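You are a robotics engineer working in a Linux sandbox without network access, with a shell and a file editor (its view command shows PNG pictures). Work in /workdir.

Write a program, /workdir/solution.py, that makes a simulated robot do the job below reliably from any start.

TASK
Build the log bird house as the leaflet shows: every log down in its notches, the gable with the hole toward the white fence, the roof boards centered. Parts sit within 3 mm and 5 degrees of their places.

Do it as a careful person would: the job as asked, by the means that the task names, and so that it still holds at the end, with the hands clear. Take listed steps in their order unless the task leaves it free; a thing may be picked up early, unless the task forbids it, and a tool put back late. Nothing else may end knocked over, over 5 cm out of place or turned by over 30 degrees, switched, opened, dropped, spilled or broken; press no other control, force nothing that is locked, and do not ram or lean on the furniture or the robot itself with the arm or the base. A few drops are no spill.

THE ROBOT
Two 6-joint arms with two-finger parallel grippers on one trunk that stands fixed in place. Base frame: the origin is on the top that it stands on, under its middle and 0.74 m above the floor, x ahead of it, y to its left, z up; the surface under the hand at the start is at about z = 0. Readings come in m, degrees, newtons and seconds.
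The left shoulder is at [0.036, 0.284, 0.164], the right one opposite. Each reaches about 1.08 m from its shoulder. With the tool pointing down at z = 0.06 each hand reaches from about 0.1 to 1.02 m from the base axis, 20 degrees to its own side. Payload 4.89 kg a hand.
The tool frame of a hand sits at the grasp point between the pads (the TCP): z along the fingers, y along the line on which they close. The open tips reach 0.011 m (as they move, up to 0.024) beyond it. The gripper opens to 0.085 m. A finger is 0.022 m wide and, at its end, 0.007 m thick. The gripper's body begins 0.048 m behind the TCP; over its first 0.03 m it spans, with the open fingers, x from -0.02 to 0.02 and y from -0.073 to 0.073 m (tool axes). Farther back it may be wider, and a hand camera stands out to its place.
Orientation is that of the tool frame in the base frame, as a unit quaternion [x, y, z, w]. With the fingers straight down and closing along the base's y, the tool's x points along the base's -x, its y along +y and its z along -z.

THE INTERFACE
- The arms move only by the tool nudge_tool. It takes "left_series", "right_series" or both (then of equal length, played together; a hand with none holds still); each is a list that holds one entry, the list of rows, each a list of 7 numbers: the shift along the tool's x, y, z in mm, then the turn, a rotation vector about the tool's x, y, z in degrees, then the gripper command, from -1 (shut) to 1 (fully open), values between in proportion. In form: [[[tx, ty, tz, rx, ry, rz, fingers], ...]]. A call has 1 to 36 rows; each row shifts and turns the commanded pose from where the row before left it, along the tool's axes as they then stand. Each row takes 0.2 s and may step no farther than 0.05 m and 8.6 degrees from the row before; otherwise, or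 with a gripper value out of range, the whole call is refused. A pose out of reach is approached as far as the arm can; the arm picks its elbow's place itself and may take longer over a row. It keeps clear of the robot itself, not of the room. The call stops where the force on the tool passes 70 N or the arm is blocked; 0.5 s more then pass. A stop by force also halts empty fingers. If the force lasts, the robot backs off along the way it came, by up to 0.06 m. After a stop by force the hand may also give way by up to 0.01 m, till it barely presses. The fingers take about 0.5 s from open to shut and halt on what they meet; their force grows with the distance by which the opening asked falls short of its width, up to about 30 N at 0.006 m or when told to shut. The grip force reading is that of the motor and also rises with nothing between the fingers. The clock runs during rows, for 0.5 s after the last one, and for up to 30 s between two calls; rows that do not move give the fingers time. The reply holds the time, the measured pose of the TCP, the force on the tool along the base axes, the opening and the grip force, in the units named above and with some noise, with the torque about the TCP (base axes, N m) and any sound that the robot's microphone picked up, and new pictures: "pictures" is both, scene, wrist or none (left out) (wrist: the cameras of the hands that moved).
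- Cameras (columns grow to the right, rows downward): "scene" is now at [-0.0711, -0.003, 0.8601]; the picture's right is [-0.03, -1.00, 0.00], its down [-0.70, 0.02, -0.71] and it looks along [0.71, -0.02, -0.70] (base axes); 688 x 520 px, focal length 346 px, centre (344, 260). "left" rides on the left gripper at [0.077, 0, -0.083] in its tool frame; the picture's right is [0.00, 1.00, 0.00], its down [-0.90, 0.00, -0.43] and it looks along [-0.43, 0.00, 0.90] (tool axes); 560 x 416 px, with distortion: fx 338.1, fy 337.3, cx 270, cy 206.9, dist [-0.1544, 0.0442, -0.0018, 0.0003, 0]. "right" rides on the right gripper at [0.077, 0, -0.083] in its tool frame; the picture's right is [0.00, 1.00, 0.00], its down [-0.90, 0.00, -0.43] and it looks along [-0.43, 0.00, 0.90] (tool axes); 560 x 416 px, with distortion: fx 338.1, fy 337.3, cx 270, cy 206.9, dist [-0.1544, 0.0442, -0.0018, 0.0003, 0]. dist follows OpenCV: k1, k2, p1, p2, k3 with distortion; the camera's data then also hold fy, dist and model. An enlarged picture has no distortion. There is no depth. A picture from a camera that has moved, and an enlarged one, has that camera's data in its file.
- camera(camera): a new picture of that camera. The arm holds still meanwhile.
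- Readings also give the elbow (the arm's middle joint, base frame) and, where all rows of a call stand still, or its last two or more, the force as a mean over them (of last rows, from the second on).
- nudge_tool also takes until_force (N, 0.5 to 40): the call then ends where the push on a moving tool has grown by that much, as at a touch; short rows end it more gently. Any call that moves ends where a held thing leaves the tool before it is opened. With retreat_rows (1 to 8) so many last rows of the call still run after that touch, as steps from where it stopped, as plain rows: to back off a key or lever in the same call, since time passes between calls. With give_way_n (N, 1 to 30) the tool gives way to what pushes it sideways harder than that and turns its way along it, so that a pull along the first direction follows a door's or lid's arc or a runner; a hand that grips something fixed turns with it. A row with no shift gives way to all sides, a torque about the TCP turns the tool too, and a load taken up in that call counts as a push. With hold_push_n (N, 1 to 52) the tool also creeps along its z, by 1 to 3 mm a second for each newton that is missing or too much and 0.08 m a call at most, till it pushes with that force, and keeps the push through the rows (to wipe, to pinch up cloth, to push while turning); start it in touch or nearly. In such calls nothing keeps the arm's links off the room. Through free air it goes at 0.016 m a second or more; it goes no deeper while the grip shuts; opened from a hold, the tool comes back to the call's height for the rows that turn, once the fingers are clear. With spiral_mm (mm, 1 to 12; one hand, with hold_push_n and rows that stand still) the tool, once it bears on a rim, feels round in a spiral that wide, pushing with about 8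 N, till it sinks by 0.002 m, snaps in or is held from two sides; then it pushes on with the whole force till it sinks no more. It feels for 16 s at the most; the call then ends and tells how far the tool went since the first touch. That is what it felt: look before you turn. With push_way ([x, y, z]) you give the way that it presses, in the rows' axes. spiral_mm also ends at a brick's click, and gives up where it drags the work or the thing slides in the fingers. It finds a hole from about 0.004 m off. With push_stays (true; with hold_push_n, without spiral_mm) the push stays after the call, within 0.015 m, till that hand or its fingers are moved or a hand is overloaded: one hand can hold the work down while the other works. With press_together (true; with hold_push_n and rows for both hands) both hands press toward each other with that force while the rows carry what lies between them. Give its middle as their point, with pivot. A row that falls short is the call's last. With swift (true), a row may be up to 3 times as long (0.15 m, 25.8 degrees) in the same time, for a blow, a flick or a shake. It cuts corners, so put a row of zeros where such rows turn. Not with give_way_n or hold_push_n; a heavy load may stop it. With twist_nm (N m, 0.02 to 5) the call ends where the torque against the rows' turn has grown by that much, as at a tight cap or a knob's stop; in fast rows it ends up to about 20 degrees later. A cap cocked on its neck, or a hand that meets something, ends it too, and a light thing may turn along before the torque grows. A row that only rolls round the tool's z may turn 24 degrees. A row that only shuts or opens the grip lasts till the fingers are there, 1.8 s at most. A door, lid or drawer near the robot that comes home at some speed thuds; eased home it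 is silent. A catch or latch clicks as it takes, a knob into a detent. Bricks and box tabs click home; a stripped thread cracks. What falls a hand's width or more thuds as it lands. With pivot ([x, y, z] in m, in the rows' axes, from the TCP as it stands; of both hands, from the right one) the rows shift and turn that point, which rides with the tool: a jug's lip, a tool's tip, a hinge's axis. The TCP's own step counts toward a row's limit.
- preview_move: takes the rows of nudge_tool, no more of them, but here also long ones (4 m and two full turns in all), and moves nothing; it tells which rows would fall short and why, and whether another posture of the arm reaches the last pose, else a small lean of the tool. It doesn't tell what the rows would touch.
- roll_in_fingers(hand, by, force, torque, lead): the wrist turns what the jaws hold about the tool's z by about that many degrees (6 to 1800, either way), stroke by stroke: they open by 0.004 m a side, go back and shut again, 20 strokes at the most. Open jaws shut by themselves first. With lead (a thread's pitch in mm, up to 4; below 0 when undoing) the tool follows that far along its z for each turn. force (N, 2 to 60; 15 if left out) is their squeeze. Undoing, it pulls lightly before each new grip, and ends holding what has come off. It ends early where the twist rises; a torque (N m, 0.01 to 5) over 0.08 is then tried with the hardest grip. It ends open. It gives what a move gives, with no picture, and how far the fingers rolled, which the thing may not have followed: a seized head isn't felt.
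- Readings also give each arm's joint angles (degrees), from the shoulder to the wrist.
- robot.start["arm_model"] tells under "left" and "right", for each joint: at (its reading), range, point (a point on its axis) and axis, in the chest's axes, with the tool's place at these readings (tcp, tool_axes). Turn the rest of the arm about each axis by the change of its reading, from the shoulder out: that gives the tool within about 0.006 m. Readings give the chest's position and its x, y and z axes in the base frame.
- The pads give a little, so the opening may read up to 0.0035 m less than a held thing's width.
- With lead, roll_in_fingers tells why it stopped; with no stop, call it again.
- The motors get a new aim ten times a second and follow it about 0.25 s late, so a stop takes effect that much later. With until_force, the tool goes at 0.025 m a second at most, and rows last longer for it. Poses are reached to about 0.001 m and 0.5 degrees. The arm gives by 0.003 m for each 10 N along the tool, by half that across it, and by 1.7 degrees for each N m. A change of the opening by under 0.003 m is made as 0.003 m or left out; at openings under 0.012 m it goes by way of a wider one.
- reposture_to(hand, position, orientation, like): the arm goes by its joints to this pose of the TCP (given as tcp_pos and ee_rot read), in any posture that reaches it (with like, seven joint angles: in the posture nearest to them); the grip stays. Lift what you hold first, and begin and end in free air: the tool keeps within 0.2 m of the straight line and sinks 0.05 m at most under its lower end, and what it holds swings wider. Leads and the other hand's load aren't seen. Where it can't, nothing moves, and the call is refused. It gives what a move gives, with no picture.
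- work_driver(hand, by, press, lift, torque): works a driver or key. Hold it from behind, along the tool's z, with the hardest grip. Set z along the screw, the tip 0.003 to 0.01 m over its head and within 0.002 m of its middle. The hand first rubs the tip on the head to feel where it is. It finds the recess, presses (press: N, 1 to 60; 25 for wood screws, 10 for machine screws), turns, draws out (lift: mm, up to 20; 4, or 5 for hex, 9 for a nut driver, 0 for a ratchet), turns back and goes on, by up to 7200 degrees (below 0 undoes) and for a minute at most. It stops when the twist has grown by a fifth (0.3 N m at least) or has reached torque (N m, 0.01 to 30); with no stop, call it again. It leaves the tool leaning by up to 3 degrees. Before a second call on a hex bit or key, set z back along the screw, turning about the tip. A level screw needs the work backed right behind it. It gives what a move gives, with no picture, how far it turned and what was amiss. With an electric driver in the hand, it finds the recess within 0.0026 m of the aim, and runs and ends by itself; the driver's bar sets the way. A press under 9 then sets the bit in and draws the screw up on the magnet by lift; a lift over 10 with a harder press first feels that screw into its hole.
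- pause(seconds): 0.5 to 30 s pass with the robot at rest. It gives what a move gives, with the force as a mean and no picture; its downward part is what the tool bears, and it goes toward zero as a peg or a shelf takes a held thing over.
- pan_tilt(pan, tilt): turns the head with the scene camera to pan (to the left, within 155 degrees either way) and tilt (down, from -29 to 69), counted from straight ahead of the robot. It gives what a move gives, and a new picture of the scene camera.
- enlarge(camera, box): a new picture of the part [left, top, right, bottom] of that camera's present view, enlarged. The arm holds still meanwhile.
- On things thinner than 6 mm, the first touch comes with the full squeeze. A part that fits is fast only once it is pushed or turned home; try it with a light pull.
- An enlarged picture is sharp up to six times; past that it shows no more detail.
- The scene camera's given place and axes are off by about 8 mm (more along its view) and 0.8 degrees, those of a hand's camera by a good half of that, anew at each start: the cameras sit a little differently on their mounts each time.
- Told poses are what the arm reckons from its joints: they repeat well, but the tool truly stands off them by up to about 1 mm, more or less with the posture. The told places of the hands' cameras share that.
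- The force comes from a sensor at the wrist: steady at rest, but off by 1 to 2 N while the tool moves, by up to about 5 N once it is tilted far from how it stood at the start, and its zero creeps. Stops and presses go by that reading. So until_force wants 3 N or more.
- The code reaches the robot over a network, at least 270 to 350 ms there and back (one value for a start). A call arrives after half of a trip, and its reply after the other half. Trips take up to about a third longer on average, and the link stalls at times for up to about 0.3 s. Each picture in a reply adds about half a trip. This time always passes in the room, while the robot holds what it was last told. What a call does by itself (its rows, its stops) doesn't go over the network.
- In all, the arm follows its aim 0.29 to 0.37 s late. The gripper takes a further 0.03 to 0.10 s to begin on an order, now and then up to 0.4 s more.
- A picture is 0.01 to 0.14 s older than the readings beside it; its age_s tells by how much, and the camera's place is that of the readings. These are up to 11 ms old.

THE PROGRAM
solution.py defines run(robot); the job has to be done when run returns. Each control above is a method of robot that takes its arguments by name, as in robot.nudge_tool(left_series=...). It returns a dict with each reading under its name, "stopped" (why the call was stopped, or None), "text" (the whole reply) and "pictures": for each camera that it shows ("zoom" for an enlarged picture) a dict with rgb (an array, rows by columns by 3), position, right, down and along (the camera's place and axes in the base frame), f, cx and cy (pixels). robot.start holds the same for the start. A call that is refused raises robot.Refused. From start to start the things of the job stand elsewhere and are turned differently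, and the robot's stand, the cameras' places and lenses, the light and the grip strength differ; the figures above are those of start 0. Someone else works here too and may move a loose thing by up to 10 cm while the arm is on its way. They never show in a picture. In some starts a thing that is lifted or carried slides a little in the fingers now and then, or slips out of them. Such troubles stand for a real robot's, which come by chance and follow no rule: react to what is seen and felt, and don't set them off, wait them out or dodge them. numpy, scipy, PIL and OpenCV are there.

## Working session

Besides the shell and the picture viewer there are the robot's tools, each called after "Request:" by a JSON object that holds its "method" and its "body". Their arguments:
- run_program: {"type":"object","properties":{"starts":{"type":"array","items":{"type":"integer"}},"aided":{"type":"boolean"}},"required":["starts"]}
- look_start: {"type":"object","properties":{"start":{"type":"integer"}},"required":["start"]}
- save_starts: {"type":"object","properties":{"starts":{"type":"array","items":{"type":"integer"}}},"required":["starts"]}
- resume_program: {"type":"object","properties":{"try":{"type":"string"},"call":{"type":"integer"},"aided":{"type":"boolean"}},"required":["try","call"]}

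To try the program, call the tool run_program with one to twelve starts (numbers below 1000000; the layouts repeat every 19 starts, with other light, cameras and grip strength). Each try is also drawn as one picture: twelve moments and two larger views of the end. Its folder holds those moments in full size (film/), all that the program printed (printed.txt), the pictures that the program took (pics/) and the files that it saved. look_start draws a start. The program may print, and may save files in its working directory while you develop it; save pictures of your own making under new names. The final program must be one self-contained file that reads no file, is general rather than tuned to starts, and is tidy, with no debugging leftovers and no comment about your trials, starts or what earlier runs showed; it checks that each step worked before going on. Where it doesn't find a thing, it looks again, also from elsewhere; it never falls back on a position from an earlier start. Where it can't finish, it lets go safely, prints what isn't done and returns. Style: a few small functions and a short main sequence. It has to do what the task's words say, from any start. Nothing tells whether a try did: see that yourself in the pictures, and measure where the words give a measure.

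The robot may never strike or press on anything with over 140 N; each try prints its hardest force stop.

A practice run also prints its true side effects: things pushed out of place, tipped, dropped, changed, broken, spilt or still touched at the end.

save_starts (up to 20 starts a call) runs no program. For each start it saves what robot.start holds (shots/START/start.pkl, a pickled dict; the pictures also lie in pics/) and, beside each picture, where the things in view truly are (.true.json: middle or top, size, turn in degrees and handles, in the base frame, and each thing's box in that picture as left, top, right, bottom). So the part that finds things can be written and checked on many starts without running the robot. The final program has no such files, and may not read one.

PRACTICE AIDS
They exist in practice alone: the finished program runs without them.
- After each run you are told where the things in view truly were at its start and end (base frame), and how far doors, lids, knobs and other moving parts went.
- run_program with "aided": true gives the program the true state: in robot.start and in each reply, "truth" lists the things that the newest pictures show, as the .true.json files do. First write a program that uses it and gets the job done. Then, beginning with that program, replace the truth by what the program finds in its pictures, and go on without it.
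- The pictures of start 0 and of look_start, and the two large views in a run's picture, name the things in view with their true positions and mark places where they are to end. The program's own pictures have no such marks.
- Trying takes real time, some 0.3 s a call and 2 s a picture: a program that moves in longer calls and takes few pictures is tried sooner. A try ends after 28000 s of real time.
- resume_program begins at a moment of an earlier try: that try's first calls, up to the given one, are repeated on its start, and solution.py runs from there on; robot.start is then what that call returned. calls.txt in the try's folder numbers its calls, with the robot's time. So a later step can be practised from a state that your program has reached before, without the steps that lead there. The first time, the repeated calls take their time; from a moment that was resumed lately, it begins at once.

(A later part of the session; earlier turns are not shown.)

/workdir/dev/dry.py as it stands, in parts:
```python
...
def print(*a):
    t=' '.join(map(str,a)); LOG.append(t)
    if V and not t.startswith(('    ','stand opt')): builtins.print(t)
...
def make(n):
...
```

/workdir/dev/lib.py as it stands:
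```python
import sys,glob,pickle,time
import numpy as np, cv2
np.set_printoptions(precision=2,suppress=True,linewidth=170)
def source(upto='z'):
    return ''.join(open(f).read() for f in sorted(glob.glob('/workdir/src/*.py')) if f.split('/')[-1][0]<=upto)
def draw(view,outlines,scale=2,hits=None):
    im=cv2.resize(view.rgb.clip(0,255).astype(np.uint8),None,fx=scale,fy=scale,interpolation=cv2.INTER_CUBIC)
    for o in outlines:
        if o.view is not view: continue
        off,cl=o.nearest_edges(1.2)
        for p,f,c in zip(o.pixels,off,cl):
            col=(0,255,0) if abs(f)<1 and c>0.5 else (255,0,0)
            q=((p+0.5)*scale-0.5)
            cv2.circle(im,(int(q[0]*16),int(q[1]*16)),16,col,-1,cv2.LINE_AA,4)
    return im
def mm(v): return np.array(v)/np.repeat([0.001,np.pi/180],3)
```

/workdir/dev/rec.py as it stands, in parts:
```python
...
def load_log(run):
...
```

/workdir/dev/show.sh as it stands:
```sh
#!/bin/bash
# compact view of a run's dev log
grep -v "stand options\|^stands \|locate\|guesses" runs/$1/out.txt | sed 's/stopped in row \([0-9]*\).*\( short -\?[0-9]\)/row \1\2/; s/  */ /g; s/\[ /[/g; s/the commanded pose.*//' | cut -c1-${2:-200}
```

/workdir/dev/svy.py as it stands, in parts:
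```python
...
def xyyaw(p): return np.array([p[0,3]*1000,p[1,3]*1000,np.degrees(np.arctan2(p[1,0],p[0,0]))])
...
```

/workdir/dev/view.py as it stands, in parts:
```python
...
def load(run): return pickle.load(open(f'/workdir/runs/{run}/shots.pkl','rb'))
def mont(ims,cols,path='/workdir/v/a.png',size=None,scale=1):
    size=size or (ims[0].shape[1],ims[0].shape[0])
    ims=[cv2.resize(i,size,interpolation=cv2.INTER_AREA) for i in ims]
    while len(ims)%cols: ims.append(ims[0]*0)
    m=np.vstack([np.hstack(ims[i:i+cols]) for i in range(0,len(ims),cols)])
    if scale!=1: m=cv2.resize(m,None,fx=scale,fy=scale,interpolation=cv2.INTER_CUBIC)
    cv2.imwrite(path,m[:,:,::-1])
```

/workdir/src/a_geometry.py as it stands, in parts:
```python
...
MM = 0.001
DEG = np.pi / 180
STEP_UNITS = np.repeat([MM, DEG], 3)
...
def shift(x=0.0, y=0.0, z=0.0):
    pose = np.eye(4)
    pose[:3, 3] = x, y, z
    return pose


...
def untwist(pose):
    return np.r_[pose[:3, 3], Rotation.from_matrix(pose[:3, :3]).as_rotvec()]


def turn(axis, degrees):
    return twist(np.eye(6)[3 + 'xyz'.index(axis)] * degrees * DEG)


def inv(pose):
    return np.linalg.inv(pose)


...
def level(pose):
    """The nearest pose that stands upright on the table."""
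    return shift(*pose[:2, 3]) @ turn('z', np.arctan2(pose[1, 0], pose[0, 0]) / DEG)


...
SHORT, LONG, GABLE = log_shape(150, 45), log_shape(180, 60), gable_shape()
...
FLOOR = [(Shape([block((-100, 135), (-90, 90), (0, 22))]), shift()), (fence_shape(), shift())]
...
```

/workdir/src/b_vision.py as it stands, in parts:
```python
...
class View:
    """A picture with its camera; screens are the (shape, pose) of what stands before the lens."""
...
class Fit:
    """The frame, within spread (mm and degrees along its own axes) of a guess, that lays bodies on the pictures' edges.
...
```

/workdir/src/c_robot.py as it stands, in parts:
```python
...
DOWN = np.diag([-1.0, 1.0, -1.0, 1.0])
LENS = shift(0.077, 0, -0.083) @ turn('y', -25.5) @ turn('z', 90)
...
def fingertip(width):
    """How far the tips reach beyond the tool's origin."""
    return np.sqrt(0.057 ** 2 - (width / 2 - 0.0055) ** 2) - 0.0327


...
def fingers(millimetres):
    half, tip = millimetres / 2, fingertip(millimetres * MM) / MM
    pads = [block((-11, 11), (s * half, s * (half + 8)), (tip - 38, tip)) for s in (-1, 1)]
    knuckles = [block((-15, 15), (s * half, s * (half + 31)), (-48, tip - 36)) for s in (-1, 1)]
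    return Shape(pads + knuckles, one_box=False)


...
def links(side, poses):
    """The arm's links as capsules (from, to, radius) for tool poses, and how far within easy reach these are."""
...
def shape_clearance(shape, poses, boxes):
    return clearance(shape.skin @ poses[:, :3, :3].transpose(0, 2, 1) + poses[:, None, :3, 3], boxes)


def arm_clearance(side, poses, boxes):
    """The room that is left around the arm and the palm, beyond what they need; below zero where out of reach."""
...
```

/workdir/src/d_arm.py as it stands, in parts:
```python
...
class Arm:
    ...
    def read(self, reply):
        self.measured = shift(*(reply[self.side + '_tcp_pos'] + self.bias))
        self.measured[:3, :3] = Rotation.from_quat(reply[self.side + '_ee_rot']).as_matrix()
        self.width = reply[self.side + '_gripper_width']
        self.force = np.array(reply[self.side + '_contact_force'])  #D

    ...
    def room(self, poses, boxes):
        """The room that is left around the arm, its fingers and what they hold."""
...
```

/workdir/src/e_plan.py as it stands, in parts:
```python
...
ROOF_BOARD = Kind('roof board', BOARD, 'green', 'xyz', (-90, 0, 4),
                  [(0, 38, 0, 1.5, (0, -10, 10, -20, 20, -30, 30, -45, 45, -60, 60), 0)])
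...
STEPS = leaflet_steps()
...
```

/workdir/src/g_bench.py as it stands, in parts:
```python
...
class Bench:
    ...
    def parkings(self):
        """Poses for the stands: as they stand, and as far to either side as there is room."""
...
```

View /workdir/v/a.png

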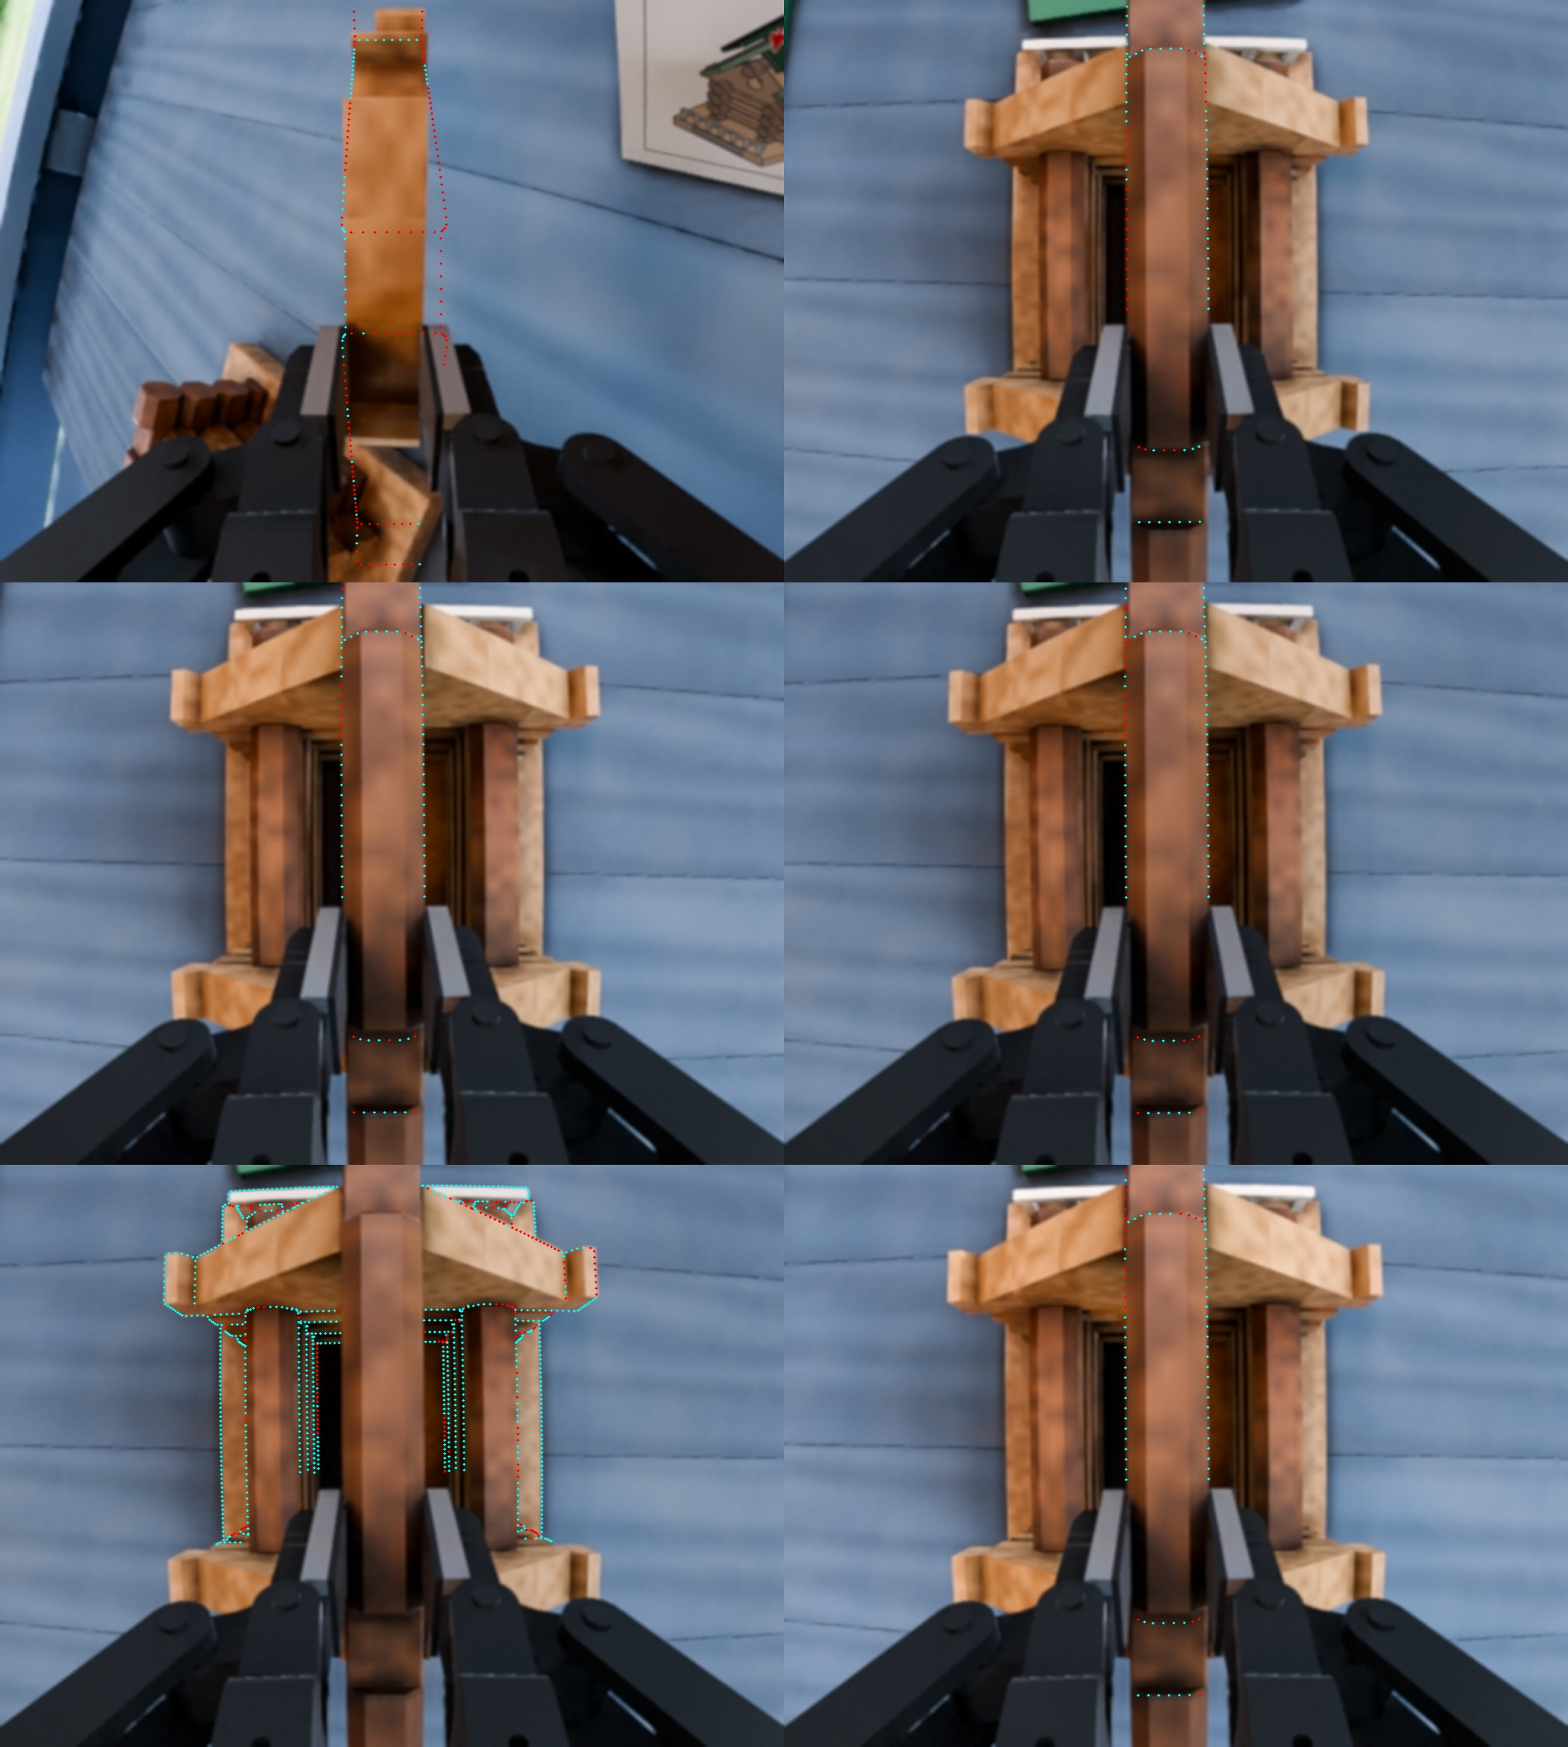

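```bash
cd /workdir; ls runs/017_start11 | grep -v jpg | tr '\n' ' '; cat runs/017_start11/printed.txt | tail -30 | cut -c1-2500; cat dev/rec.py; cat dev/svy.py
```

```text
calls.txt film film.png log.pkl out.txt pics printed.txt solution.py state.pkl state126.pkl state142.pkl state158.pkl state174.pkl state190.pkl state206.pkl state222.pkl state238.pkl state254.pkl state270.pkl state279.pkl state302.pkl state325.pkl state329.pkl state352.pkl state374.pkl state396.pkl state419.pkl state441.pkl state466.pkl state479.pkl state495.pkl state520.pkl state545.pkl state71.pkl state87.pkl Looking again: the long log slipped out of the fingers.
Looking again: the long log is not where it was.
Looking again: the long log is not where it was.
Looking again: the long log is not where it was.
Looking again: the long log is not where it was.
Looking again: the long log is not where it was.
Looking again: the long log is not where it was.
Looking again: the long log is not where it was.
Looking again: the long log is not where it was.
Looking again: the right arm did not get through (stopped in row 11 (right hand): the held thing left the tool; the commanded pose is now the measured one).
Looking again: the gable is not seen in the fingers as it should be.
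Looking again: the ridge log does not go down.
Looking again: there is no free spot for the long log.
Looking again: there is no free spot for the long log.
Looking again: there is no free spot for the long log.
Looking again: there is no free spot for the long log.
Looking again: there is no free spot for the long log.
Looking again: there is no free spot for the long log.
Looking again: there is no free spot for the long log.
Looking again: there is no free spot for the long log.
Looking again: there is no free spot for the long log.
Looking again: there is no free spot for the long log.
Looking again: there is no free spot for the long log.
Looking again: there is no free spot for the long log.
Looking again: there is no free spot for the long log.
Stopped: too many tries have failed.
Stopped: there is no free spot for the long log.
Not done: ridge log, lower roof board, lower roof board, upper roof board, upper roof board.
import pickle,glob,cv2
def load_log(run):
    d=f'/workdir/runs/{run}'
    out=[]
    with open(d+'/log.pkl','rb') as f:
        while True:
            try: out.append(pickle.load(f))
            except EOFError: break
    files={}
    for p in sorted(glob.glob(d+'/pics/*.png'),key=lambda p:int(p.split('/')[-1].split('_')[0])):
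        files.setdefault(p.split('_')[-1][:-4],[]).append(p)
    class Pic(dict):
        def __missing__(self,k):
            if k=='rgb': return cv2.imread(self['file'])[:,:,::-1].copy()
            raise KeyError(k)
    for name,args,r in out:
        for c in r['pictures']:
            r['pictures'][c]=Pic(r['pictures'][c]); r['pictures'][c]['file']=files[c].pop(0) if files.get(c) else None
    return out
import sys; sys.path.insert(0,'/workdir/dev')
from lib import *; from view import *; from rec import *
import json
exec(source('i'))
def views_of(run,mounts=None):
    L=load_log(run); out=[]; w={}
    for k,(name,a,r) in enumerate(L):
        for side in SIDES:
            if side+'_gripper_width' in r: w[side]=r[side+'_gripper_width']
        for side in (r['pictures'] if name!='start' else ()):
            if side not in SIDES: continue
            v=View(r['pictures'][side],mounts[side] if mounts else np.eye(4)); T=v.told@inv(LENS)
            v.screens=[(finger_screen(round(w[side]/MM)),T)]; v.side=side; v.tool=T; v.call=k; v.reply=r; out.append(v)
    return out
def truth(n):
    return json.load(open(f'/workdir/shots/{n%19}/pics/000_scene.true.json'))['things']
def xyyaw(p): return np.array([p[0,3]*1000,p[1,3]*1000,np.degrees(np.arctan2(p[1,0],p[0,0]))])
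def floor_of(n):
    fl=truth(n)[0]; return shift(*fl['centre'][:2])@turn('z',fl['yaw']-90)@shift(-0.0175)
def state(run): return pickle.load(open(f'/workdir/runs/{run}/state.pkl','rb'))
def tcp(r,side):
    T=shift(*r[side+'_tcp_pos']); T[:3,:3]=Rotation.from_quat(r[side+'_ee_rot']).as_matrix(); return T
def rows_of(L,k,side):
    T=tcp(L[k-1][2],side); out=[T]
    for row in L[k][1][side+'_series'][0]: T=T@twist(np.array(row[:6])*STEP_UNITS); out.append(T)
    return np.array(out)
```

```bash
cd /workdir; cat > /tmp/a.py <<'E'
exec(open('/workdir/dev/svy.py').read())
np.set_printoptions(precision=2,suppress=True,linewidth=170)
L=load_log('017_start11')
for k in range(552,578):
    n,a,r=L[k]
    rows=np.array(a['left_series'][0]) if 'left_series' in a else None
    print(k,r['t'],np.array(r['left_tcp_pos'])*1000,r['left_contact_force'],r['left_ft_torque'],len(rows),rows[:,:6].sum(0),r['stopped'] and r['stopped'][:30])
print(L[560][2]['text'])
E
python3 /tmp/a.py; ls runs/017_start11/film; bash dev/show.sh 017_start3 200 | grep -A22 "^ridge log call"
```

```text
552 1486.2 [867.9 127.5  93.8] [-0.5, 0.2, 1.1] [0.01, 0.06, -0.08] 5 [ 27.46   0.01 -58.91   0.    -0.    -0.  ] None
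553 1487.3 [867.9 127.5  93.8] [-0.3, 0.0, 1.2] [0.03, 0.08, -0.07] 1 [0. 0. 0. 0. 0. 0.] None
554 1490.8 [772.3 -94.7 191.6] [0.1, 0.1, 1.5] [-0.01, 0.14, -0.08] 11 [ -56.59  215.92 -134.17   -1.15    0.19    2.12] None
555 1492.0 [772.3 -94.6 191.5] [-0.3, 0.1, 1.3] [-0.01, 0.07, -0.07] 1 [0. 0. 0. 0. 0. 0.] None
556 1494.2 [772.6 -94.6 179.8] [0.1, 0.2, 1.6] [-0.02, 0.15, -0.08] 4 [-4.91  0.11 10.36  0.08 -0.37  0.36] None
557 1495.4 [772.6 -94.6 179.8] [0.0, 0.1, 1.2] [0.0, 0.11, -0.08] 1 [0. 0. 0. 0. 0. 0.] None
558 1497.3 [773.7 -94.5 178. ] [-0.3, -0.1, 2.0] [0.04, 0.12, -0.06] 2 [-0.06  0.19  2.36 -0.49  0.02 -0.  ] None
559 1498.4 [773.7 -94.5 178.2] [-0.3, -0.2, 2.1] [0.05, 0.14, -0.05] 1 [0. 0. 0. 0. 0. 0.] None
560 1501.9 [773.9 -94.8 168.5] [-0.4, 0.0, 2.2] [0.02, 0.1, -0.06] 11 [-5.8   0.22 12.77  0.15  0.12 -0.22] stopped in row 11 (left hand):
561 1503.7 [774.  -94.7 177.6] [-0.2, -0.4, 0.9] [0.08, 0.07, -0.04] 4 [ 3.8  -0.06 -8.35  0.01 -0.32  0.13] None
562 1504.8 [773.9 -94.7 177.5] [0.1, -0.2, 1.7] [0.04, 0.14, -0.06] 1 [0. 0. 0. 0. 0. 0.] None
563 1508.5 [773.7 -94.8 168. ] [-0.5, -0.4, 2.0] [0.06, 0.06, -0.04] 11 [-5.54 -0.08 12.08 -0.03  0.19  0.16] stopped in row 11 (left hand):
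564 1510.2 [774.2 -94.8 177.6] [0.2, -0.1, 1.3] [0.04, 0.13, -0.05] 4 [ 4.31 -0.15 -8.71  0.22 -0.3  -0.25] None
565 1511.4 [774.2 -94.8 177.5] [0.2, 0.2, 1.3] [0.01, 0.14, -0.07] 1 [0. 0. 0. 0. 0. 0.] None
566 1515.0 [774.6 -94.6 168.8] [0.2, -0.5, 1.9] [0.08, 0.13, -0.07] 11 [-5.48 -0.21 12.05 -0.1   0.23  0.23] stopped in row 11 (left hand):
567 1516.7 [774.7 -94.6 177.7] [0.3, -0.2, 1.2] [0.03, 0.15, -0.08] 4 [ 3.48  0.   -8.26  0.21 -0.38 -0.29] None
568 1517.9 [774.7 -94.6 177.5] [0.3, 0.1, 1.2] [0.0, 0.14, -0.1] 1 [0. 0. 0. 0. 0. 0.] None
569 1521.6 [774.6 -94.6 168.5] [-0.2, 0.2, 1.5] [0.02, 0.11, -0.06] 11 [-5.79  0.14 11.81 -0.08  0.25  0.21] stopped in row 11 (left hand):
570 1523.3 [774.4 -94.8 178.1] [-0.2, -0.4, 1.2] [0.08, 0.08, -0.04] 4 [ 3.75  0.16 -8.57 -0.12 -0.27  0.2 ] None
571 1524.5 [774.3 -94.8 177.9] [-0.1, -0.4, 1.1] [0.08, 0.08, -0.04] 1 [0. 0. 0. 0. 0. 0.] None
572 1528.0 [774.9 -94.8 168.8] [0.2, 0.3, 2.7] [-0.01, 0.11, -0.05] 11 [-5.42 -0.14 12.32 -0.06  0.25 -0.16] stopped in row 11 (left hand):
573 1529.8 [774.4 -94.4 178. ] [0.2, -0.3, 1.2] [0.07, 0.12, -0.03] 4 [ 3.51 -0.14 -8.45  0.07 -0.33 -0.21] None
574 1530.9 [774.4 -94.4 177.9] [0.4, -0.4, 1.2] [0.09, 0.15, -0.02] 1 [0. 0. 0. 0. 0. 0.] None
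575 1534.5 [774.9 -94.7 168.9] [0.3, 0.2, 3.0] [0.0, 0.12, -0.06] 11 [-5.44 -0.09 12.35 -0.08  0.31 -0.21] stopped in row 11 (left hand):
576 1536.2 [775.  -94.  177.8] [0.3, -0.3, 0.9] [0.07, 0.12, -0.05] 4 [ 3.55 -0.4  -8.28 -0.28 -0.34  0.27] None
00_0s.png
01_44s.png
02_102s.png
03_155s.png
04_250s.png
05_355s.png
06_550s.png
07_760s.png
08_948s.png
09_1108s.png
10_1373s.png
11_1536s.png
ridge log call 356
 cost 0.1 
 take right long log [904.3 -329.6 0.1] +0/+8 lean 0
 match 0.91 [0.17 -0.03 0.36 -0. -0. -0.05]
 width 19.9 None
 held 0.91 w 19.9 [-0.29 0.46 -0.05 0. -0.03 -0.16]
 put right ridge log [0. 0. 146.]
 held 0.82 w 19.9 [0.14 0.02 0.21 -0. 0.03 0.01]
 house 0.78 [819.5 48.7 1.5] [-0.54 -0.26 0.18]
 held 0.76 w 19.9 [0. -0.05 0.09 0. 0.03 -0.04]
 house 0.77 [820. 48.6 1.6] [-0.57 -0.23 0.04]
 [call 368 t=947.0] stopped in row 10 (right hand): the force on the tool changed by as much as was asked; 
 down row 10 short 8.2 [0.8 0. -0.7]
 held 0.79 w 19.9 [-0.01 -0.02 0.1 -0. 0.04 0.02]
 house 0.80 [820. 48.9 1.5] [-0.21 -0.34 0.31]
 down None short 2.5 [0.6 -0.5 -0.9]
 home short 1.0 [0.5 0. 0.5]
 house 0.82 [819.8 48.9 1.5] [-0.19 -0.35 0.33]
 seated 0.84 off 0.5 [0.29 -0.06 0.23 -0. -0.05 -0.15]
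lower roof board call 375
 cost 0.1 
 take left roof board [690. 448.6 -24.2] -10/+0 lean 0
 match 0.95 [0.39 -0.52 -0.23 -0. 0.03 0.06]Traceback (most recent call last):
  File "/tmp/a.py", line 5, in <module>
    n,a,r=L[k]
          ~^^^
IndexError: list index out of range
```

```bash
cd /workdir; cat > /tmp/a.py <<'E'
exec(open('/workdir/dev/svy.py').read())
np.set_printoptions(precision=2,suppress=True,linewidth=170)
ims=[]
for run,st,calls in (('017_start11','state545.pkl',(555,559,562,565)),('017_start3','state356.pkl',range(362,375))):
    S=pickle.load(open(f'/workdir/runs/{run}/{st}','rb'))
    L=load_log(run)
    for k in calls:
        r=L[k][2]
        for side in r['pictures']:
            v=View(r['pictures'][side],S['mounts'][side],S['offsets'][side]); T=v.told@inv(LENS)
            v.screens=[(fingers(20),T)]
            places=[p for s in STEPS for p in s][:15]
            house=FLOOR+[(p.kind.shape,p.pose) for p in places[:14]]
            best=None
            for h in (0,8,16,28):
                f=Fit([v],[(LONG,shift())],S['floor']@shift(z=h*MM)@places[14].pose,(4,2,4,0.1,1,1))
                if best is None or f.support>best.support: best=f
            log=best
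            hf=Fit([v],house,level(S['floor']),(5,5,0.7,0.15,0.15,2),[(LONG,log.pose)])
            print(run,k,side,'house',xyyaw(hf.pose),'log in house',untwist(inv(hf.pose@places[14].pose)@log.pose)/STEP_UNITS,round(log.match,2))
            for p in places[12:14]:
                g=Fit([v],[(GABLE,shift())],hf.pose@p.pose,(2,1.2,0.5,0.3,0.2,0.7),[(LONG,log.pose)])
                d=inv(hf.pose)@g.pose
                print('    ',p.name,(d[:3,3]-p.pose[:3,3])/MM,round(g.match,2),g.doubt/STEP_UNITS)
            if k in (559,367): ims.append(v.rgb.clip(0,255).astype(np.uint8)[0:330,150:410])
mont(ims,2,scale=3)
E
python3 /tmp/a.py
```

```text
017_start11 555 left house [809.56 -94.15   1.82] log in house [-0.    0.38 27.73 -0.03 -0.82  0.18] 0.61
     gable with the hole [-0.03 -0.4   0.36] 0.79 [0.14 0.15 0.28 0.23 0.18 0.11]
     plain gable [ 0.04 -0.32  0.12] 0.8 [0.37 0.17 0.43 0.26 0.2  0.14]
017_start11 559 left house [809.62 -94.13   1.79] log in house [-0.4   0.05 16.48  0.03 -0.73 -0.21] 0.69
     gable with the hole [-0.03 -0.44  0.45] 0.82 [0.13 0.14 0.25 0.23 0.18 0.1 ]
     plain gable [ 0.06 -0.44  0.08] 0.7 [0.45 0.19 0.45 0.26 0.2  0.15]
017_start11 562 left house [809.73 -93.98   1.77] log in house [-0.52  0.03 15.79  0.   -0.7   0.18] 0.71
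     gable with the hole [-0.06 -0.47  0.53] 0.8 [0.13 0.14 0.25 0.22 0.18 0.1 ]
     plain gable [ 0.51 -0.66  0.04] 0.64 [0.43 0.18 0.44 0.27 0.2  0.15]
017_start11 565 left house [809.58 -94.08   1.78] log in house [-0.56 -0.06 15.73  0.03 -0.62  0.31] 0.7
     gable with the hole [-0.01 -0.44  0.52] 0.82 [0.13 0.14 0.25 0.22 0.18 0.1 ]
     plain gable [ 0.46 -0.41  0.03] 0.59 [0.48 0.18 0.44 0.27 0.2  0.16]
017_start3 363 right house [819.54  48.59   1.44] log in house [ 0.29  0.81 -0.08 -0.32  0.11  0.  ] 0.0
     gable with the hole [-0.  0.  0.] 0.0 [2.  1.2 0.5 0.3 0.2 0.7]
     plain gable [-0.  0.  0.] 0.0 [2.  1.2 0.5 0.3 0.2 0.7]
017_start3 365 right house [819.5   48.67   1.54] log in house [ 0.39 -0.79 30.21 -0.03 -0.69 -0.26] 0.8
     gable with the hole [ 0.11 -0.88  0.6 ] 0.91 [0.17 0.14 0.29 0.19 0.2  0.08]
     plain gable [-0.09  1.64  0.12] 0.74 [0.32 0.28 0.41 0.29 0.19 0.21]
017_start3 367 right house [820.    48.62   1.54] log in house [ 1.02  0.06 17.62 -0.07  0.39 -0.32] 0.69
     gable with the hole [ 0.04 -0.88  0.52] 0.91 [0.16 0.13 0.26 0.18 0.2  0.07]
     plain gable [-0.27  1.57  0.06] 0.67 [0.44 0.32 0.43 0.29 0.19 0.21]
017_start3 370 right house [819.98  48.96   1.48] log in house [ 0.73 -0.19 14.9   0.03 -0.92  0.29] 0.68
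     gable with the hole [0.19 0.33 0.65] 0.92 [0.16 0.13 0.26 0.18 0.2  0.07]
     plain gable [-0.1   0.78  0.03] 0.81 [0.49 0.33 0.44 0.29 0.19 0.21]
```

View /workdir/v/a.png

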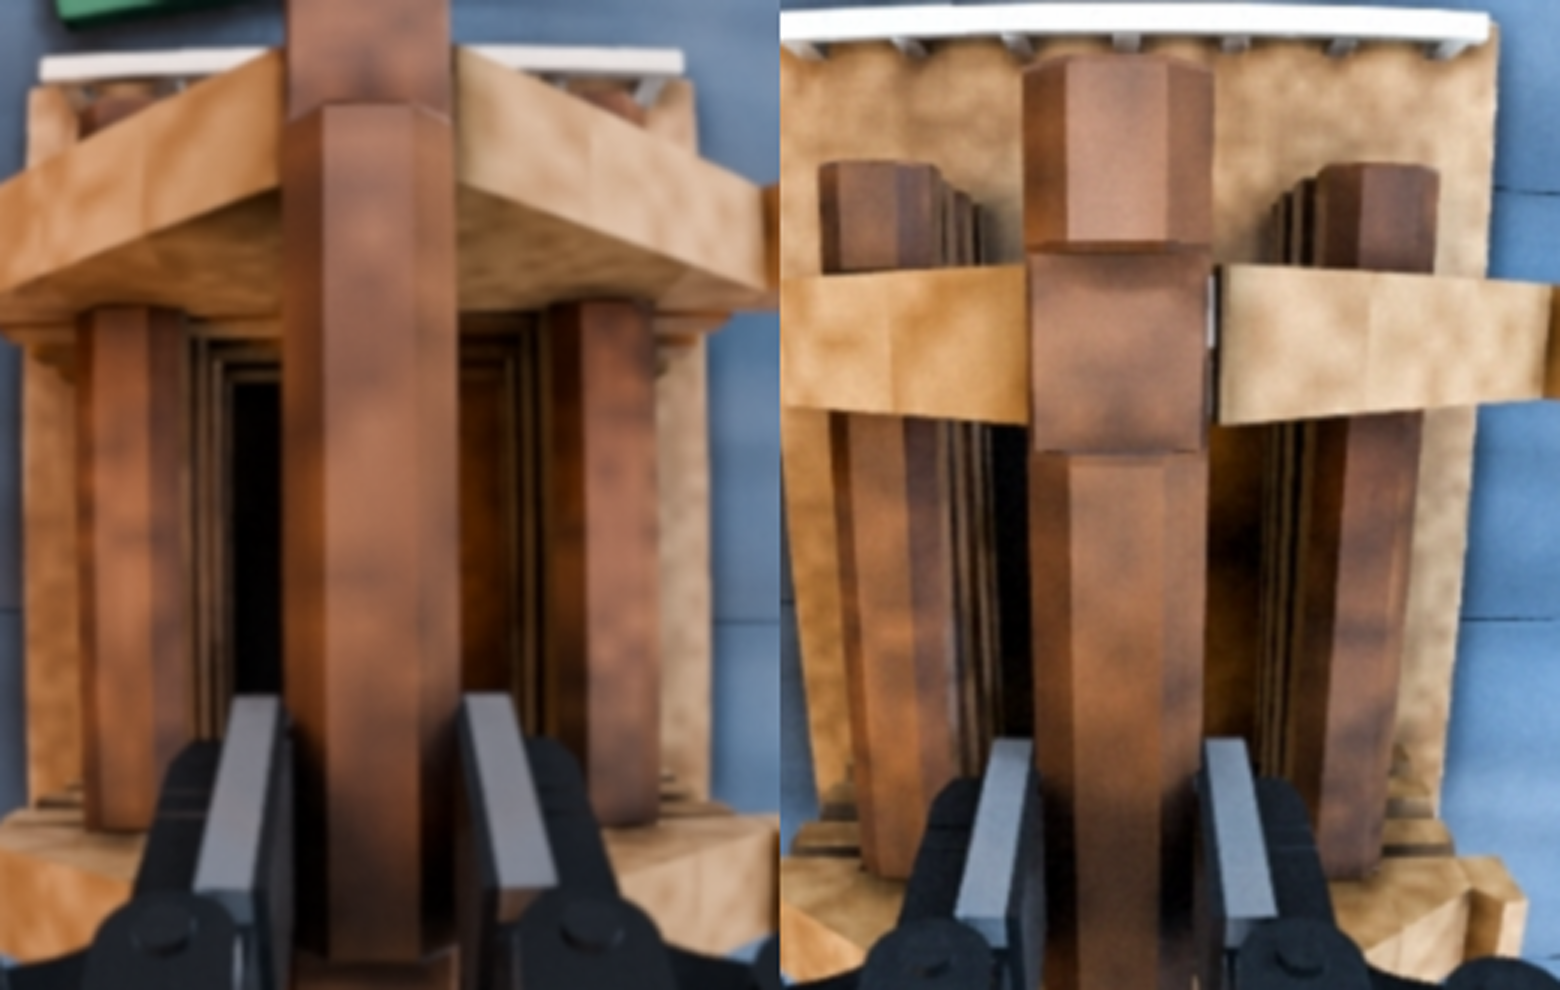

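```bash
cd /workdir; cat dev/dry.py; cat dev/dryall.sh; cat dev/lib.py | head -40
```

```text
# kinematic dry run of the planner: python3 dev/dry.py [-v] layouts...
import sys; sys.path.insert(0,'/workdir/dev')
from lib import *
import json, types, builtins
exec(source('j'))
exec('def xyyaw'+open('/workdir/dev/hook.py').read().split('def xyyaw')[1].split('_notes')[0])
def truth(n): return json.load(open(f'/workdir/shots/{n%19}/pics/000_scene.true.json'))['things']
def floor_of(n):
    fl=truth(n)[0]; return shift(*fl['centre'][:2])@turn('z',fl['yaw']-90)@shift(-0.0175)
CB={0:.031,1:.04,2:.03,3:.03,4:-.02,5:.027,6:.03,7:.045,8:.097,9:-.017,10:-.09,11:-.08}
LF={0:(563,58,-171.5),1:(554,-58,176),2:(572,69,174),3:(554,-60,180),4:(554,-45,174),5:(566,-62,176),6:(539,68,177),7:(541,113,180),8:(557,42,-175),9:(563,-14,-177),10:(563,-120,-178),11:(555,-40,-177)}
BOARDS=pickle.load(open('/workdir/dev/boards.pkl','rb'))
V='-v' in sys.argv; LOG=[]
def print(*a):
    t=' '.join(map(str,a)); LOG.append(t)
    if V and not t.startswith(('    ','stand opt')): builtins.print(t)
note=dump=lambda *a:None
ROBOT=types.SimpleNamespace(_n=0); ROWS=[0]
def play(self,poses,**o):
    if len(poses): self.pose=self.measured=poses[-1]
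    ROWS[0]+=len(poses)+5; self.force=0
    if self.asked>0: self.width=self.asked
    elif not self.part and not getattr(self,'got',0): self.width=0
Arm.play=play
def grip(self,opening):
    self.asked=opening; self.got=opening==0; self.width=opening or 0.003
Arm.grip=grip
Arm.look=lambda self: None
class Fit:
    def __init__(s,views,bodies,guess,*a): s.pose=guess; s.match=1; s.support=10
stands_out=lambda *a: True
def close_on(arm,grasp,tool):
    arm.follow(tool); arm.asked=0; arm.width=grasp.width*MM; arm.got=1
see_hold=lambda arm,fresh=False: None
see_house=lambda *a: None
def check_seat(bench,view,part,place): bench.built.append(place)
def find_stands(self):
    for arm in self.arms: self.travel(arm,arm.rest)
Bench.find_stands=find_stands
_set_down=set_down
def set_down(bench,arm):
    part=arm.part; keep=[]
    global choose_spot
    cs=choose_spot
    def wrap(*a): keep.append(cs(*a)); return keep[0]
    choose_spot=wrap
    try: r=_set_down(bench,arm)
    finally: choose_spot=cs
    part.pose=keep[0]; part.penalty=0; bench.loose.append(part); return r
Bench.take_stock=lambda self,spots: None
def make(n):
    st=pickle.load(open(f'/workdir/shots/{n}/start.pkl','rb'))
    b=Bench(types.SimpleNamespace(start=st)); b.floor=floor_of(n)
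    lf=LF.get(n,(555,0,180)); b.stands=[shift(.066,CB.get(n,0.03)),shift(lf[0]*MM,lf[1]*MM)@turn('z',lf[2])]; b.homes=list(b.stands)
    b.rail=moved(shift(0,-0.62),RAIL)
    for t in truth(n)[1:]:
        k=SHORT_LOG if 'short' in t['name'] else LONG_LOG if 'long' in t['name'] else GABLE_END
        p=Part(k,shift(*t['centre'][:2])@turn('z',t['yaw'])@k.rests[0]); b.loose.append(p)
        if k is GABLE_END: p.hole='entrance' in t['name']
    for x,y,yaw in BOARDS[n]:
        g=[shift((x+dx)*MM,(y+dy)*MM)@turn('z',yaw+da)@ROOF_BOARD.rests[0] for dx in (0,-10,10,-20,20) for dy in (0,-6,6,-12,12) for da in (0,-3,3)]
        c=shape_clearance(BOARD,np.array(g),boxes_of(b.bodies()))
        b.loose.append(Part(ROOF_BOARD,g[np.argmax(c.clip(None,0.018))]))
    for a in b.arms: a.pose=a.measured=a.rest
    return b
if __name__=='__main__':
  for n in [int(a) for a in sys.argv[1:] if a!='-v']:
    b=make(n); LOG.clear(); ROWS[0]=0; t0=time.time(); end='ok'
    try:
        persist(clear_way,b)
        for step in STEPS: persist(fill,b,step)
        tidy_up(b)
    except Trouble as e: end='FAIL '+str(e)
    costs=[float(l.split()[1]) for l in LOG if l.startswith('  cost')]
    builtins.print(n,end,'built',len(b.built),'carries',sum(l.startswith('stand opt') for l in LOG),'setdowns',sum('set down' in l for l in LOG),'handovers',sum('hand over' in l for l in LOG),
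      'leans',sum(l.startswith('  take') and not l.endswith('lean 0') for l in LOG),'rows %ds'%(ROWS[0]*.2),'cpu %ds'%(time.time()-t0),'near',[l.split()[1][0]+l.split()[-1] for l in LOG if l.startswith('  near') and float(l.split()[-1])>2],'costs',np.round(costs).astype(int),set(l for l in LOG if l.startswith('Looking')),flush=True)
#!/bin/bash
export OMP_NUM_THREADS=1
python3 dev/dry.py 0 2 4 6 8 10 12 14 16 18 > v/dry_a.txt 2>&1 &
python3 dev/dry.py 1 3 5 7 9 11 13 15 17 > v/dry_b.txt 2>&1
wait; sort -n v/dry_a.txt v/dry_b.txt
import sys,glob,pickle,time
import numpy as np, cv2
np.set_printoptions(precision=2,suppress=True,linewidth=170)
def source(upto='z'):
    return ''.join(open(f).read() for f in sorted(glob.glob('/workdir/src/*.py')) if f.split('/')[-1][0]<=upto)
def draw(view,outlines,scale=2,hits=None):
    im=cv2.resize(view.rgb.clip(0,255).astype(np.uint8),None,fx=scale,fy=scale,interpolation=cv2.INTER_CUBIC)
    for o in outlines:
        if o.view is not view: continue
        off,cl=o.nearest_edges(1.2)
        for p,f,c in zip(o.pixels,off,cl):
            col=(0,255,0) if abs(f)<1 and c>0.5 else (255,0,0)
            q=((p+0.5)*scale-0.5)
            cv2.circle(im,(int(q[0]*16),int(q[1]*16)),16,col,-1,cv2.LINE_AA,4)
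    return im
def mm(v): return np.array(v)/np.repeat([0.001,np.pi/180],3)
```

```bash
cd /workdir
cat > dev/far.py <<'E'
import sys; sys.argv=sys.argv[:1]
exec(open('/workdir/dev/dry.py').read().split("if __name__")[0])
print=builtins.print
for n,(x,y,yaw) in ((3,(1007,21,-80)),(11,(1002,-89.5,-81))):
    b=make(n); b.loose=[p for p in b.loose if not(p.kind is ROOF_BOARD and p.pose[0,3]>0.97)]
    P=shift(x*MM,y*MM)@turn('z',yaw)@ROOF_BOARD.rests[0]
    res=[]
    for arm,stands in itertools.product(b.arms,b.parkings()):
        boxes=b.boxes(arm,stands=stands)
        opts=list(itertools.product((0,180),(-84,-80,-70,-60,60,70,80,84),range(-70,71,5),(0,),(0,-10,10,-20,20,-30,30)))
        tools=[]
        for flip,off,tilt,lean,skew in opts:
            beyond=(1.5-11*np.sin(abs(tilt)*DEG))/np.cos(tilt*DEG)
            tools.append(P@turn('z',flip)@shift(off*MM)@turn('z',skew)@turn('y',tilt)@DOWN@shift(z=beyond*MM-fingertip(0.038)))
        tools=np.array(tools)
        reach=links(arm.side,tools)[1]; room=arm_clearance(arm.side,tools,boxes)
        up=tools.copy(); up[:,2,3]+=0.04; room=np.minimum(room,arm_clearance(arm.side,up,boxes))
        for i,o in enumerate(opts):
            w=int(38/np.cos(o[4]*DEG)+22*abs(np.tan(o[4]*DEG))+10)
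            if room[i]>-0.02: res.append((abs(o[4]),room[i],reach[i],shape_clearance(fingers(w),tools[[i]],boxes)[0],arm.side,stands is b.stands,o))
    print('layout',n)
    for sk in (0,10,20,30):
        for r in sorted([r for r in res if r[0]==sk and r[3]>0],key=lambda r:-r[1])[:4]: print('  ',sk,np.array(r[1:4])*1000,*r[4:])
E
python3 dev/far.py
```

```text
layout 3
   0 [14.93 35.25  1.14] left False (180, 84, 55, 0, 0)
   0 [ 5.12 20.9   0.97] left False (180, 80, 60, 0, 0)
   0 [ 4.92 20.77  1.97] left False (180, 84, 60, 0, 0)
   0 [-2.97  8.41  2.04] left False (180, 80, 65, 0, 0)
   10 [-3.42  3.56  0.45] left False (0, -70, -30, 0, 10)
   10 [-3.42  3.56  0.45] left False (180, 70, 30, 0, 10)
   20 [-17.92 -17.92   1.38] left False (0, 80, -50, 0, 20)
   20 [-17.92 -17.92   1.38] left False (180, -80, 50, 0, 20)
   30 [13.06 18.27  6.13] right False (0, 60, 55, 0, -30)
   30 [11.01 11.01  6.5 ] right False (0, 84, 50, 0, -30)
   30 [10.61 10.61  6.5 ] right False (0, 80, 50, 0, -30)
   30 [9.45 9.45 6.5 ] right False (0, 70, 50, 0, -30)
layout 11
   0 [-7.07 -7.07  3.84] left True (180, 84, 55, 0, 0)
   0 [-7.07 -7.07  3.84] left False (180, 84, 55, 0, 0)
   0 [-8.37 -3.87  3.73] left True (180, 80, 60, 0, 0)
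   0 [-8.37 -0.46  3.73] left True (180, 84, 60, 0, 0)
   10 [18.66 20.02  4.55] left False (180, 84, 45, 0, 10)
   10 [16.16 21.69  4.41] left False (180, 70, 50, 0, 10)
   10 [15.03 16.36  4.55] left False (180, 80, 45, 0, 10)
   10 [13.55 30.92  4.41] left False (180, 80, 50, 0, 10)
   20 [25.58 39.08  1.64] left False (180, 84, 40, 0, 20)
   20 [23.27 35.19  0.5 ] left False (180, 80, 40, 0, 20)
   20 [19.52 53.86  2.76] left False (180, 84, 45, 0, 20)
   20 [19.48 53.41  1.5 ] left False (180, 80, 45, 0, 20)
   30 [22.76 36.54  3.48] right False (0, 80, 40, 0, -30)
   30 [22.76 36.2   6.93] right False (0, 84, 40, 0, -30)
   30 [18.01 53.19  0.62] right False (0, 70, 45, 0, -30)
   30 [18.01 52.28  6.54] right False (0, 80, 45, 0, -30)
```

```bash
cd /workdir; cat > dev/far.py <<'E'
import sys; sys.argv=sys.argv[:1]
exec(open('/workdir/dev/dry.py').read().split("if __name__")[0])
print=builtins.print
for n,(x,y,yaw) in ((3,(1007,21,-80)),(11,(1002,-89.5,-81))):
    b=make(n); b.loose=[p for p in b.loose if not(p.kind is ROOF_BOARD and p.pose[0,3]>0.97)]
    P=shift(x*MM,y*MM)@turn('z',yaw)@ROOF_BOARD.rests[0]
    print('layout',n,xyyaw(b.floor))
    for arm in b.arms:
      res=[]
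      for stands in b.parkings():
        boxes=b.boxes(arm,stands=stands)
        opts=list(itertools.product((0,180),range(-80,81,10),range(-60,61,5),range(-45,46,5)))
        opts=[o for o in opts if abs(o[1])<=84-19*np.tan(abs(o[3])*DEG)]
        tools=np.array([P@turn('z',flip)@shift(off*MM,0,-1.5*MM)@turn('z',skew)@turn('y',tilt)@shift(-11*MM*-np.sign(tilt))@shift(-22*MM*np.sign(tilt))@DOWN@shift(z=-fingertip(0.038)) for flip,off,tilt,skew in opts])
        reach=links(arm.side,tools)[1]; room=arm_clearance(arm.side,tools,boxes)
        up=tools.copy(); up[:,2,3]+=0.04; room=np.minimum(room,arm_clearance(arm.side,up,boxes))
        for i,o in enumerate(opts):
            w=int(38/np.cos(o[3]*DEG)+15*abs(np.tan(o[3]*DEG))+10)
            if reach[i]>-0.02: res.append((o[3],room[i],reach[i],shape_clearance(fingers(w),tools[[i]],boxes)[0],arm.side,stands is b.stands,o))
      for sk in range(-45,46,5):
        for r in sorted([r for r in res if r[0]==sk and r[3]>0],key=lambda r:-r[1])[:2]:
            if r[1]>-0.015: print('  ',sk,np.array(r[1:4])*1000,*r[4:])
E
python3 dev/far.py
```

```text
layout 3 [819.5  48.4   2. ]
   30 [-3.07  0.49  0.45] left False (180, -50, 45, 30)
   30 [-6.72 -5.4   4.64] left False (180, -70, 50, 30)
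   35 [ 3.29 10.09  0.1 ] left False (180, 60, 25, 35)
   35 [ 3.29 10.09  0.1 ] left False (0, -60, -25, 35)
   40 [ 9.71 31.55  0.21] left False (0, -40, -30, 40)
   40 [ 9.71 25.89  0.21] left False (180, 40, 30, 40)
   45 [2.95 5.68 3.78] left False (180, -20, 35, 45)
   45 [1.36 7.41 5.63] left False (180, -40, 40, 45)
   -45 [11.84 42.94  1.58] right False (0, 60, 50, -45)
   -45 [ 8.22 10.17  0.88] right False (0, 60, 40, -45)
   -40 [14.2  14.52  1.01] right False (0, 60, 45, -40)
   -40 [11.84 28.47  0.04] right False (0, 60, 50, -40)
   -35 [12.25 12.41  6.5 ] right False (0, 70, 50, -35)
   -35 [10.47 10.47  3.41] right False (0, 60, 50, -35)
   -30 [2.95 2.95 5.2 ] right False (0, 70, 60, -30)
   -30 [0.21 0.21 5.52] right False (0, 70, 55, -30)
layout 11 [809.5 -93.6   2. ]
   5 [-1.14 -1.14  3.  ] left False (180, 80, 55, 5)
   5 [-1.32  2.1   3.82] left False (180, 80, 60, 5)
   10 [12.11 12.11  1.77] left False (180, 80, 50, 10)
   10 [2.64 2.64 0.55] left False (180, 70, 50, 10)
   -45 [ 9.83 26.71  0.05] right False (0, 30, 30, -45)
   -45 [ 9.83 26.71  0.05] right False (180, -30, -30, -45)
   -40 [ 4.41 10.52  0.43] right False (0, 10, 30, -40)
   -40 [ 4.41 10.52  0.43] right False (180, -10, -30, -40)
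   -35 [-3.82  2.94  2.18] right False (0, 70, 30, -35)
   -35 [-3.82  2.94  2.18] right False (180, -70, -30, -35)
   -30 [11.49 24.45  0.56] right False (0, 70, 40, -30)
   -30 [10.48 39.68  0.68] right False (0, 70, 45, -30)
   -25 [11.84 26.    3.29] right False (0, 70, 50, -25)
   -25 [11.82 15.    4.45] right False (0, 70, 45, -25)
   -20 [1.84 5.76 0.16] right False (0, 60, 55, -20)
   -20 [1.84 4.42 2.54] right False (0, 70, 55, -20)
   40 [-7.32 -4.63  1.57] right False (180, -60, 40, 40)
   40 [-9.19 -4.63  1.57] right False (0, 60, -40, 40)
   45 [ 1.36 16.13  4.73] right False (180, -60, 40, 45)
   45 [ 1.36 11.3   1.84] right False (180, -50, 40, 45)
```

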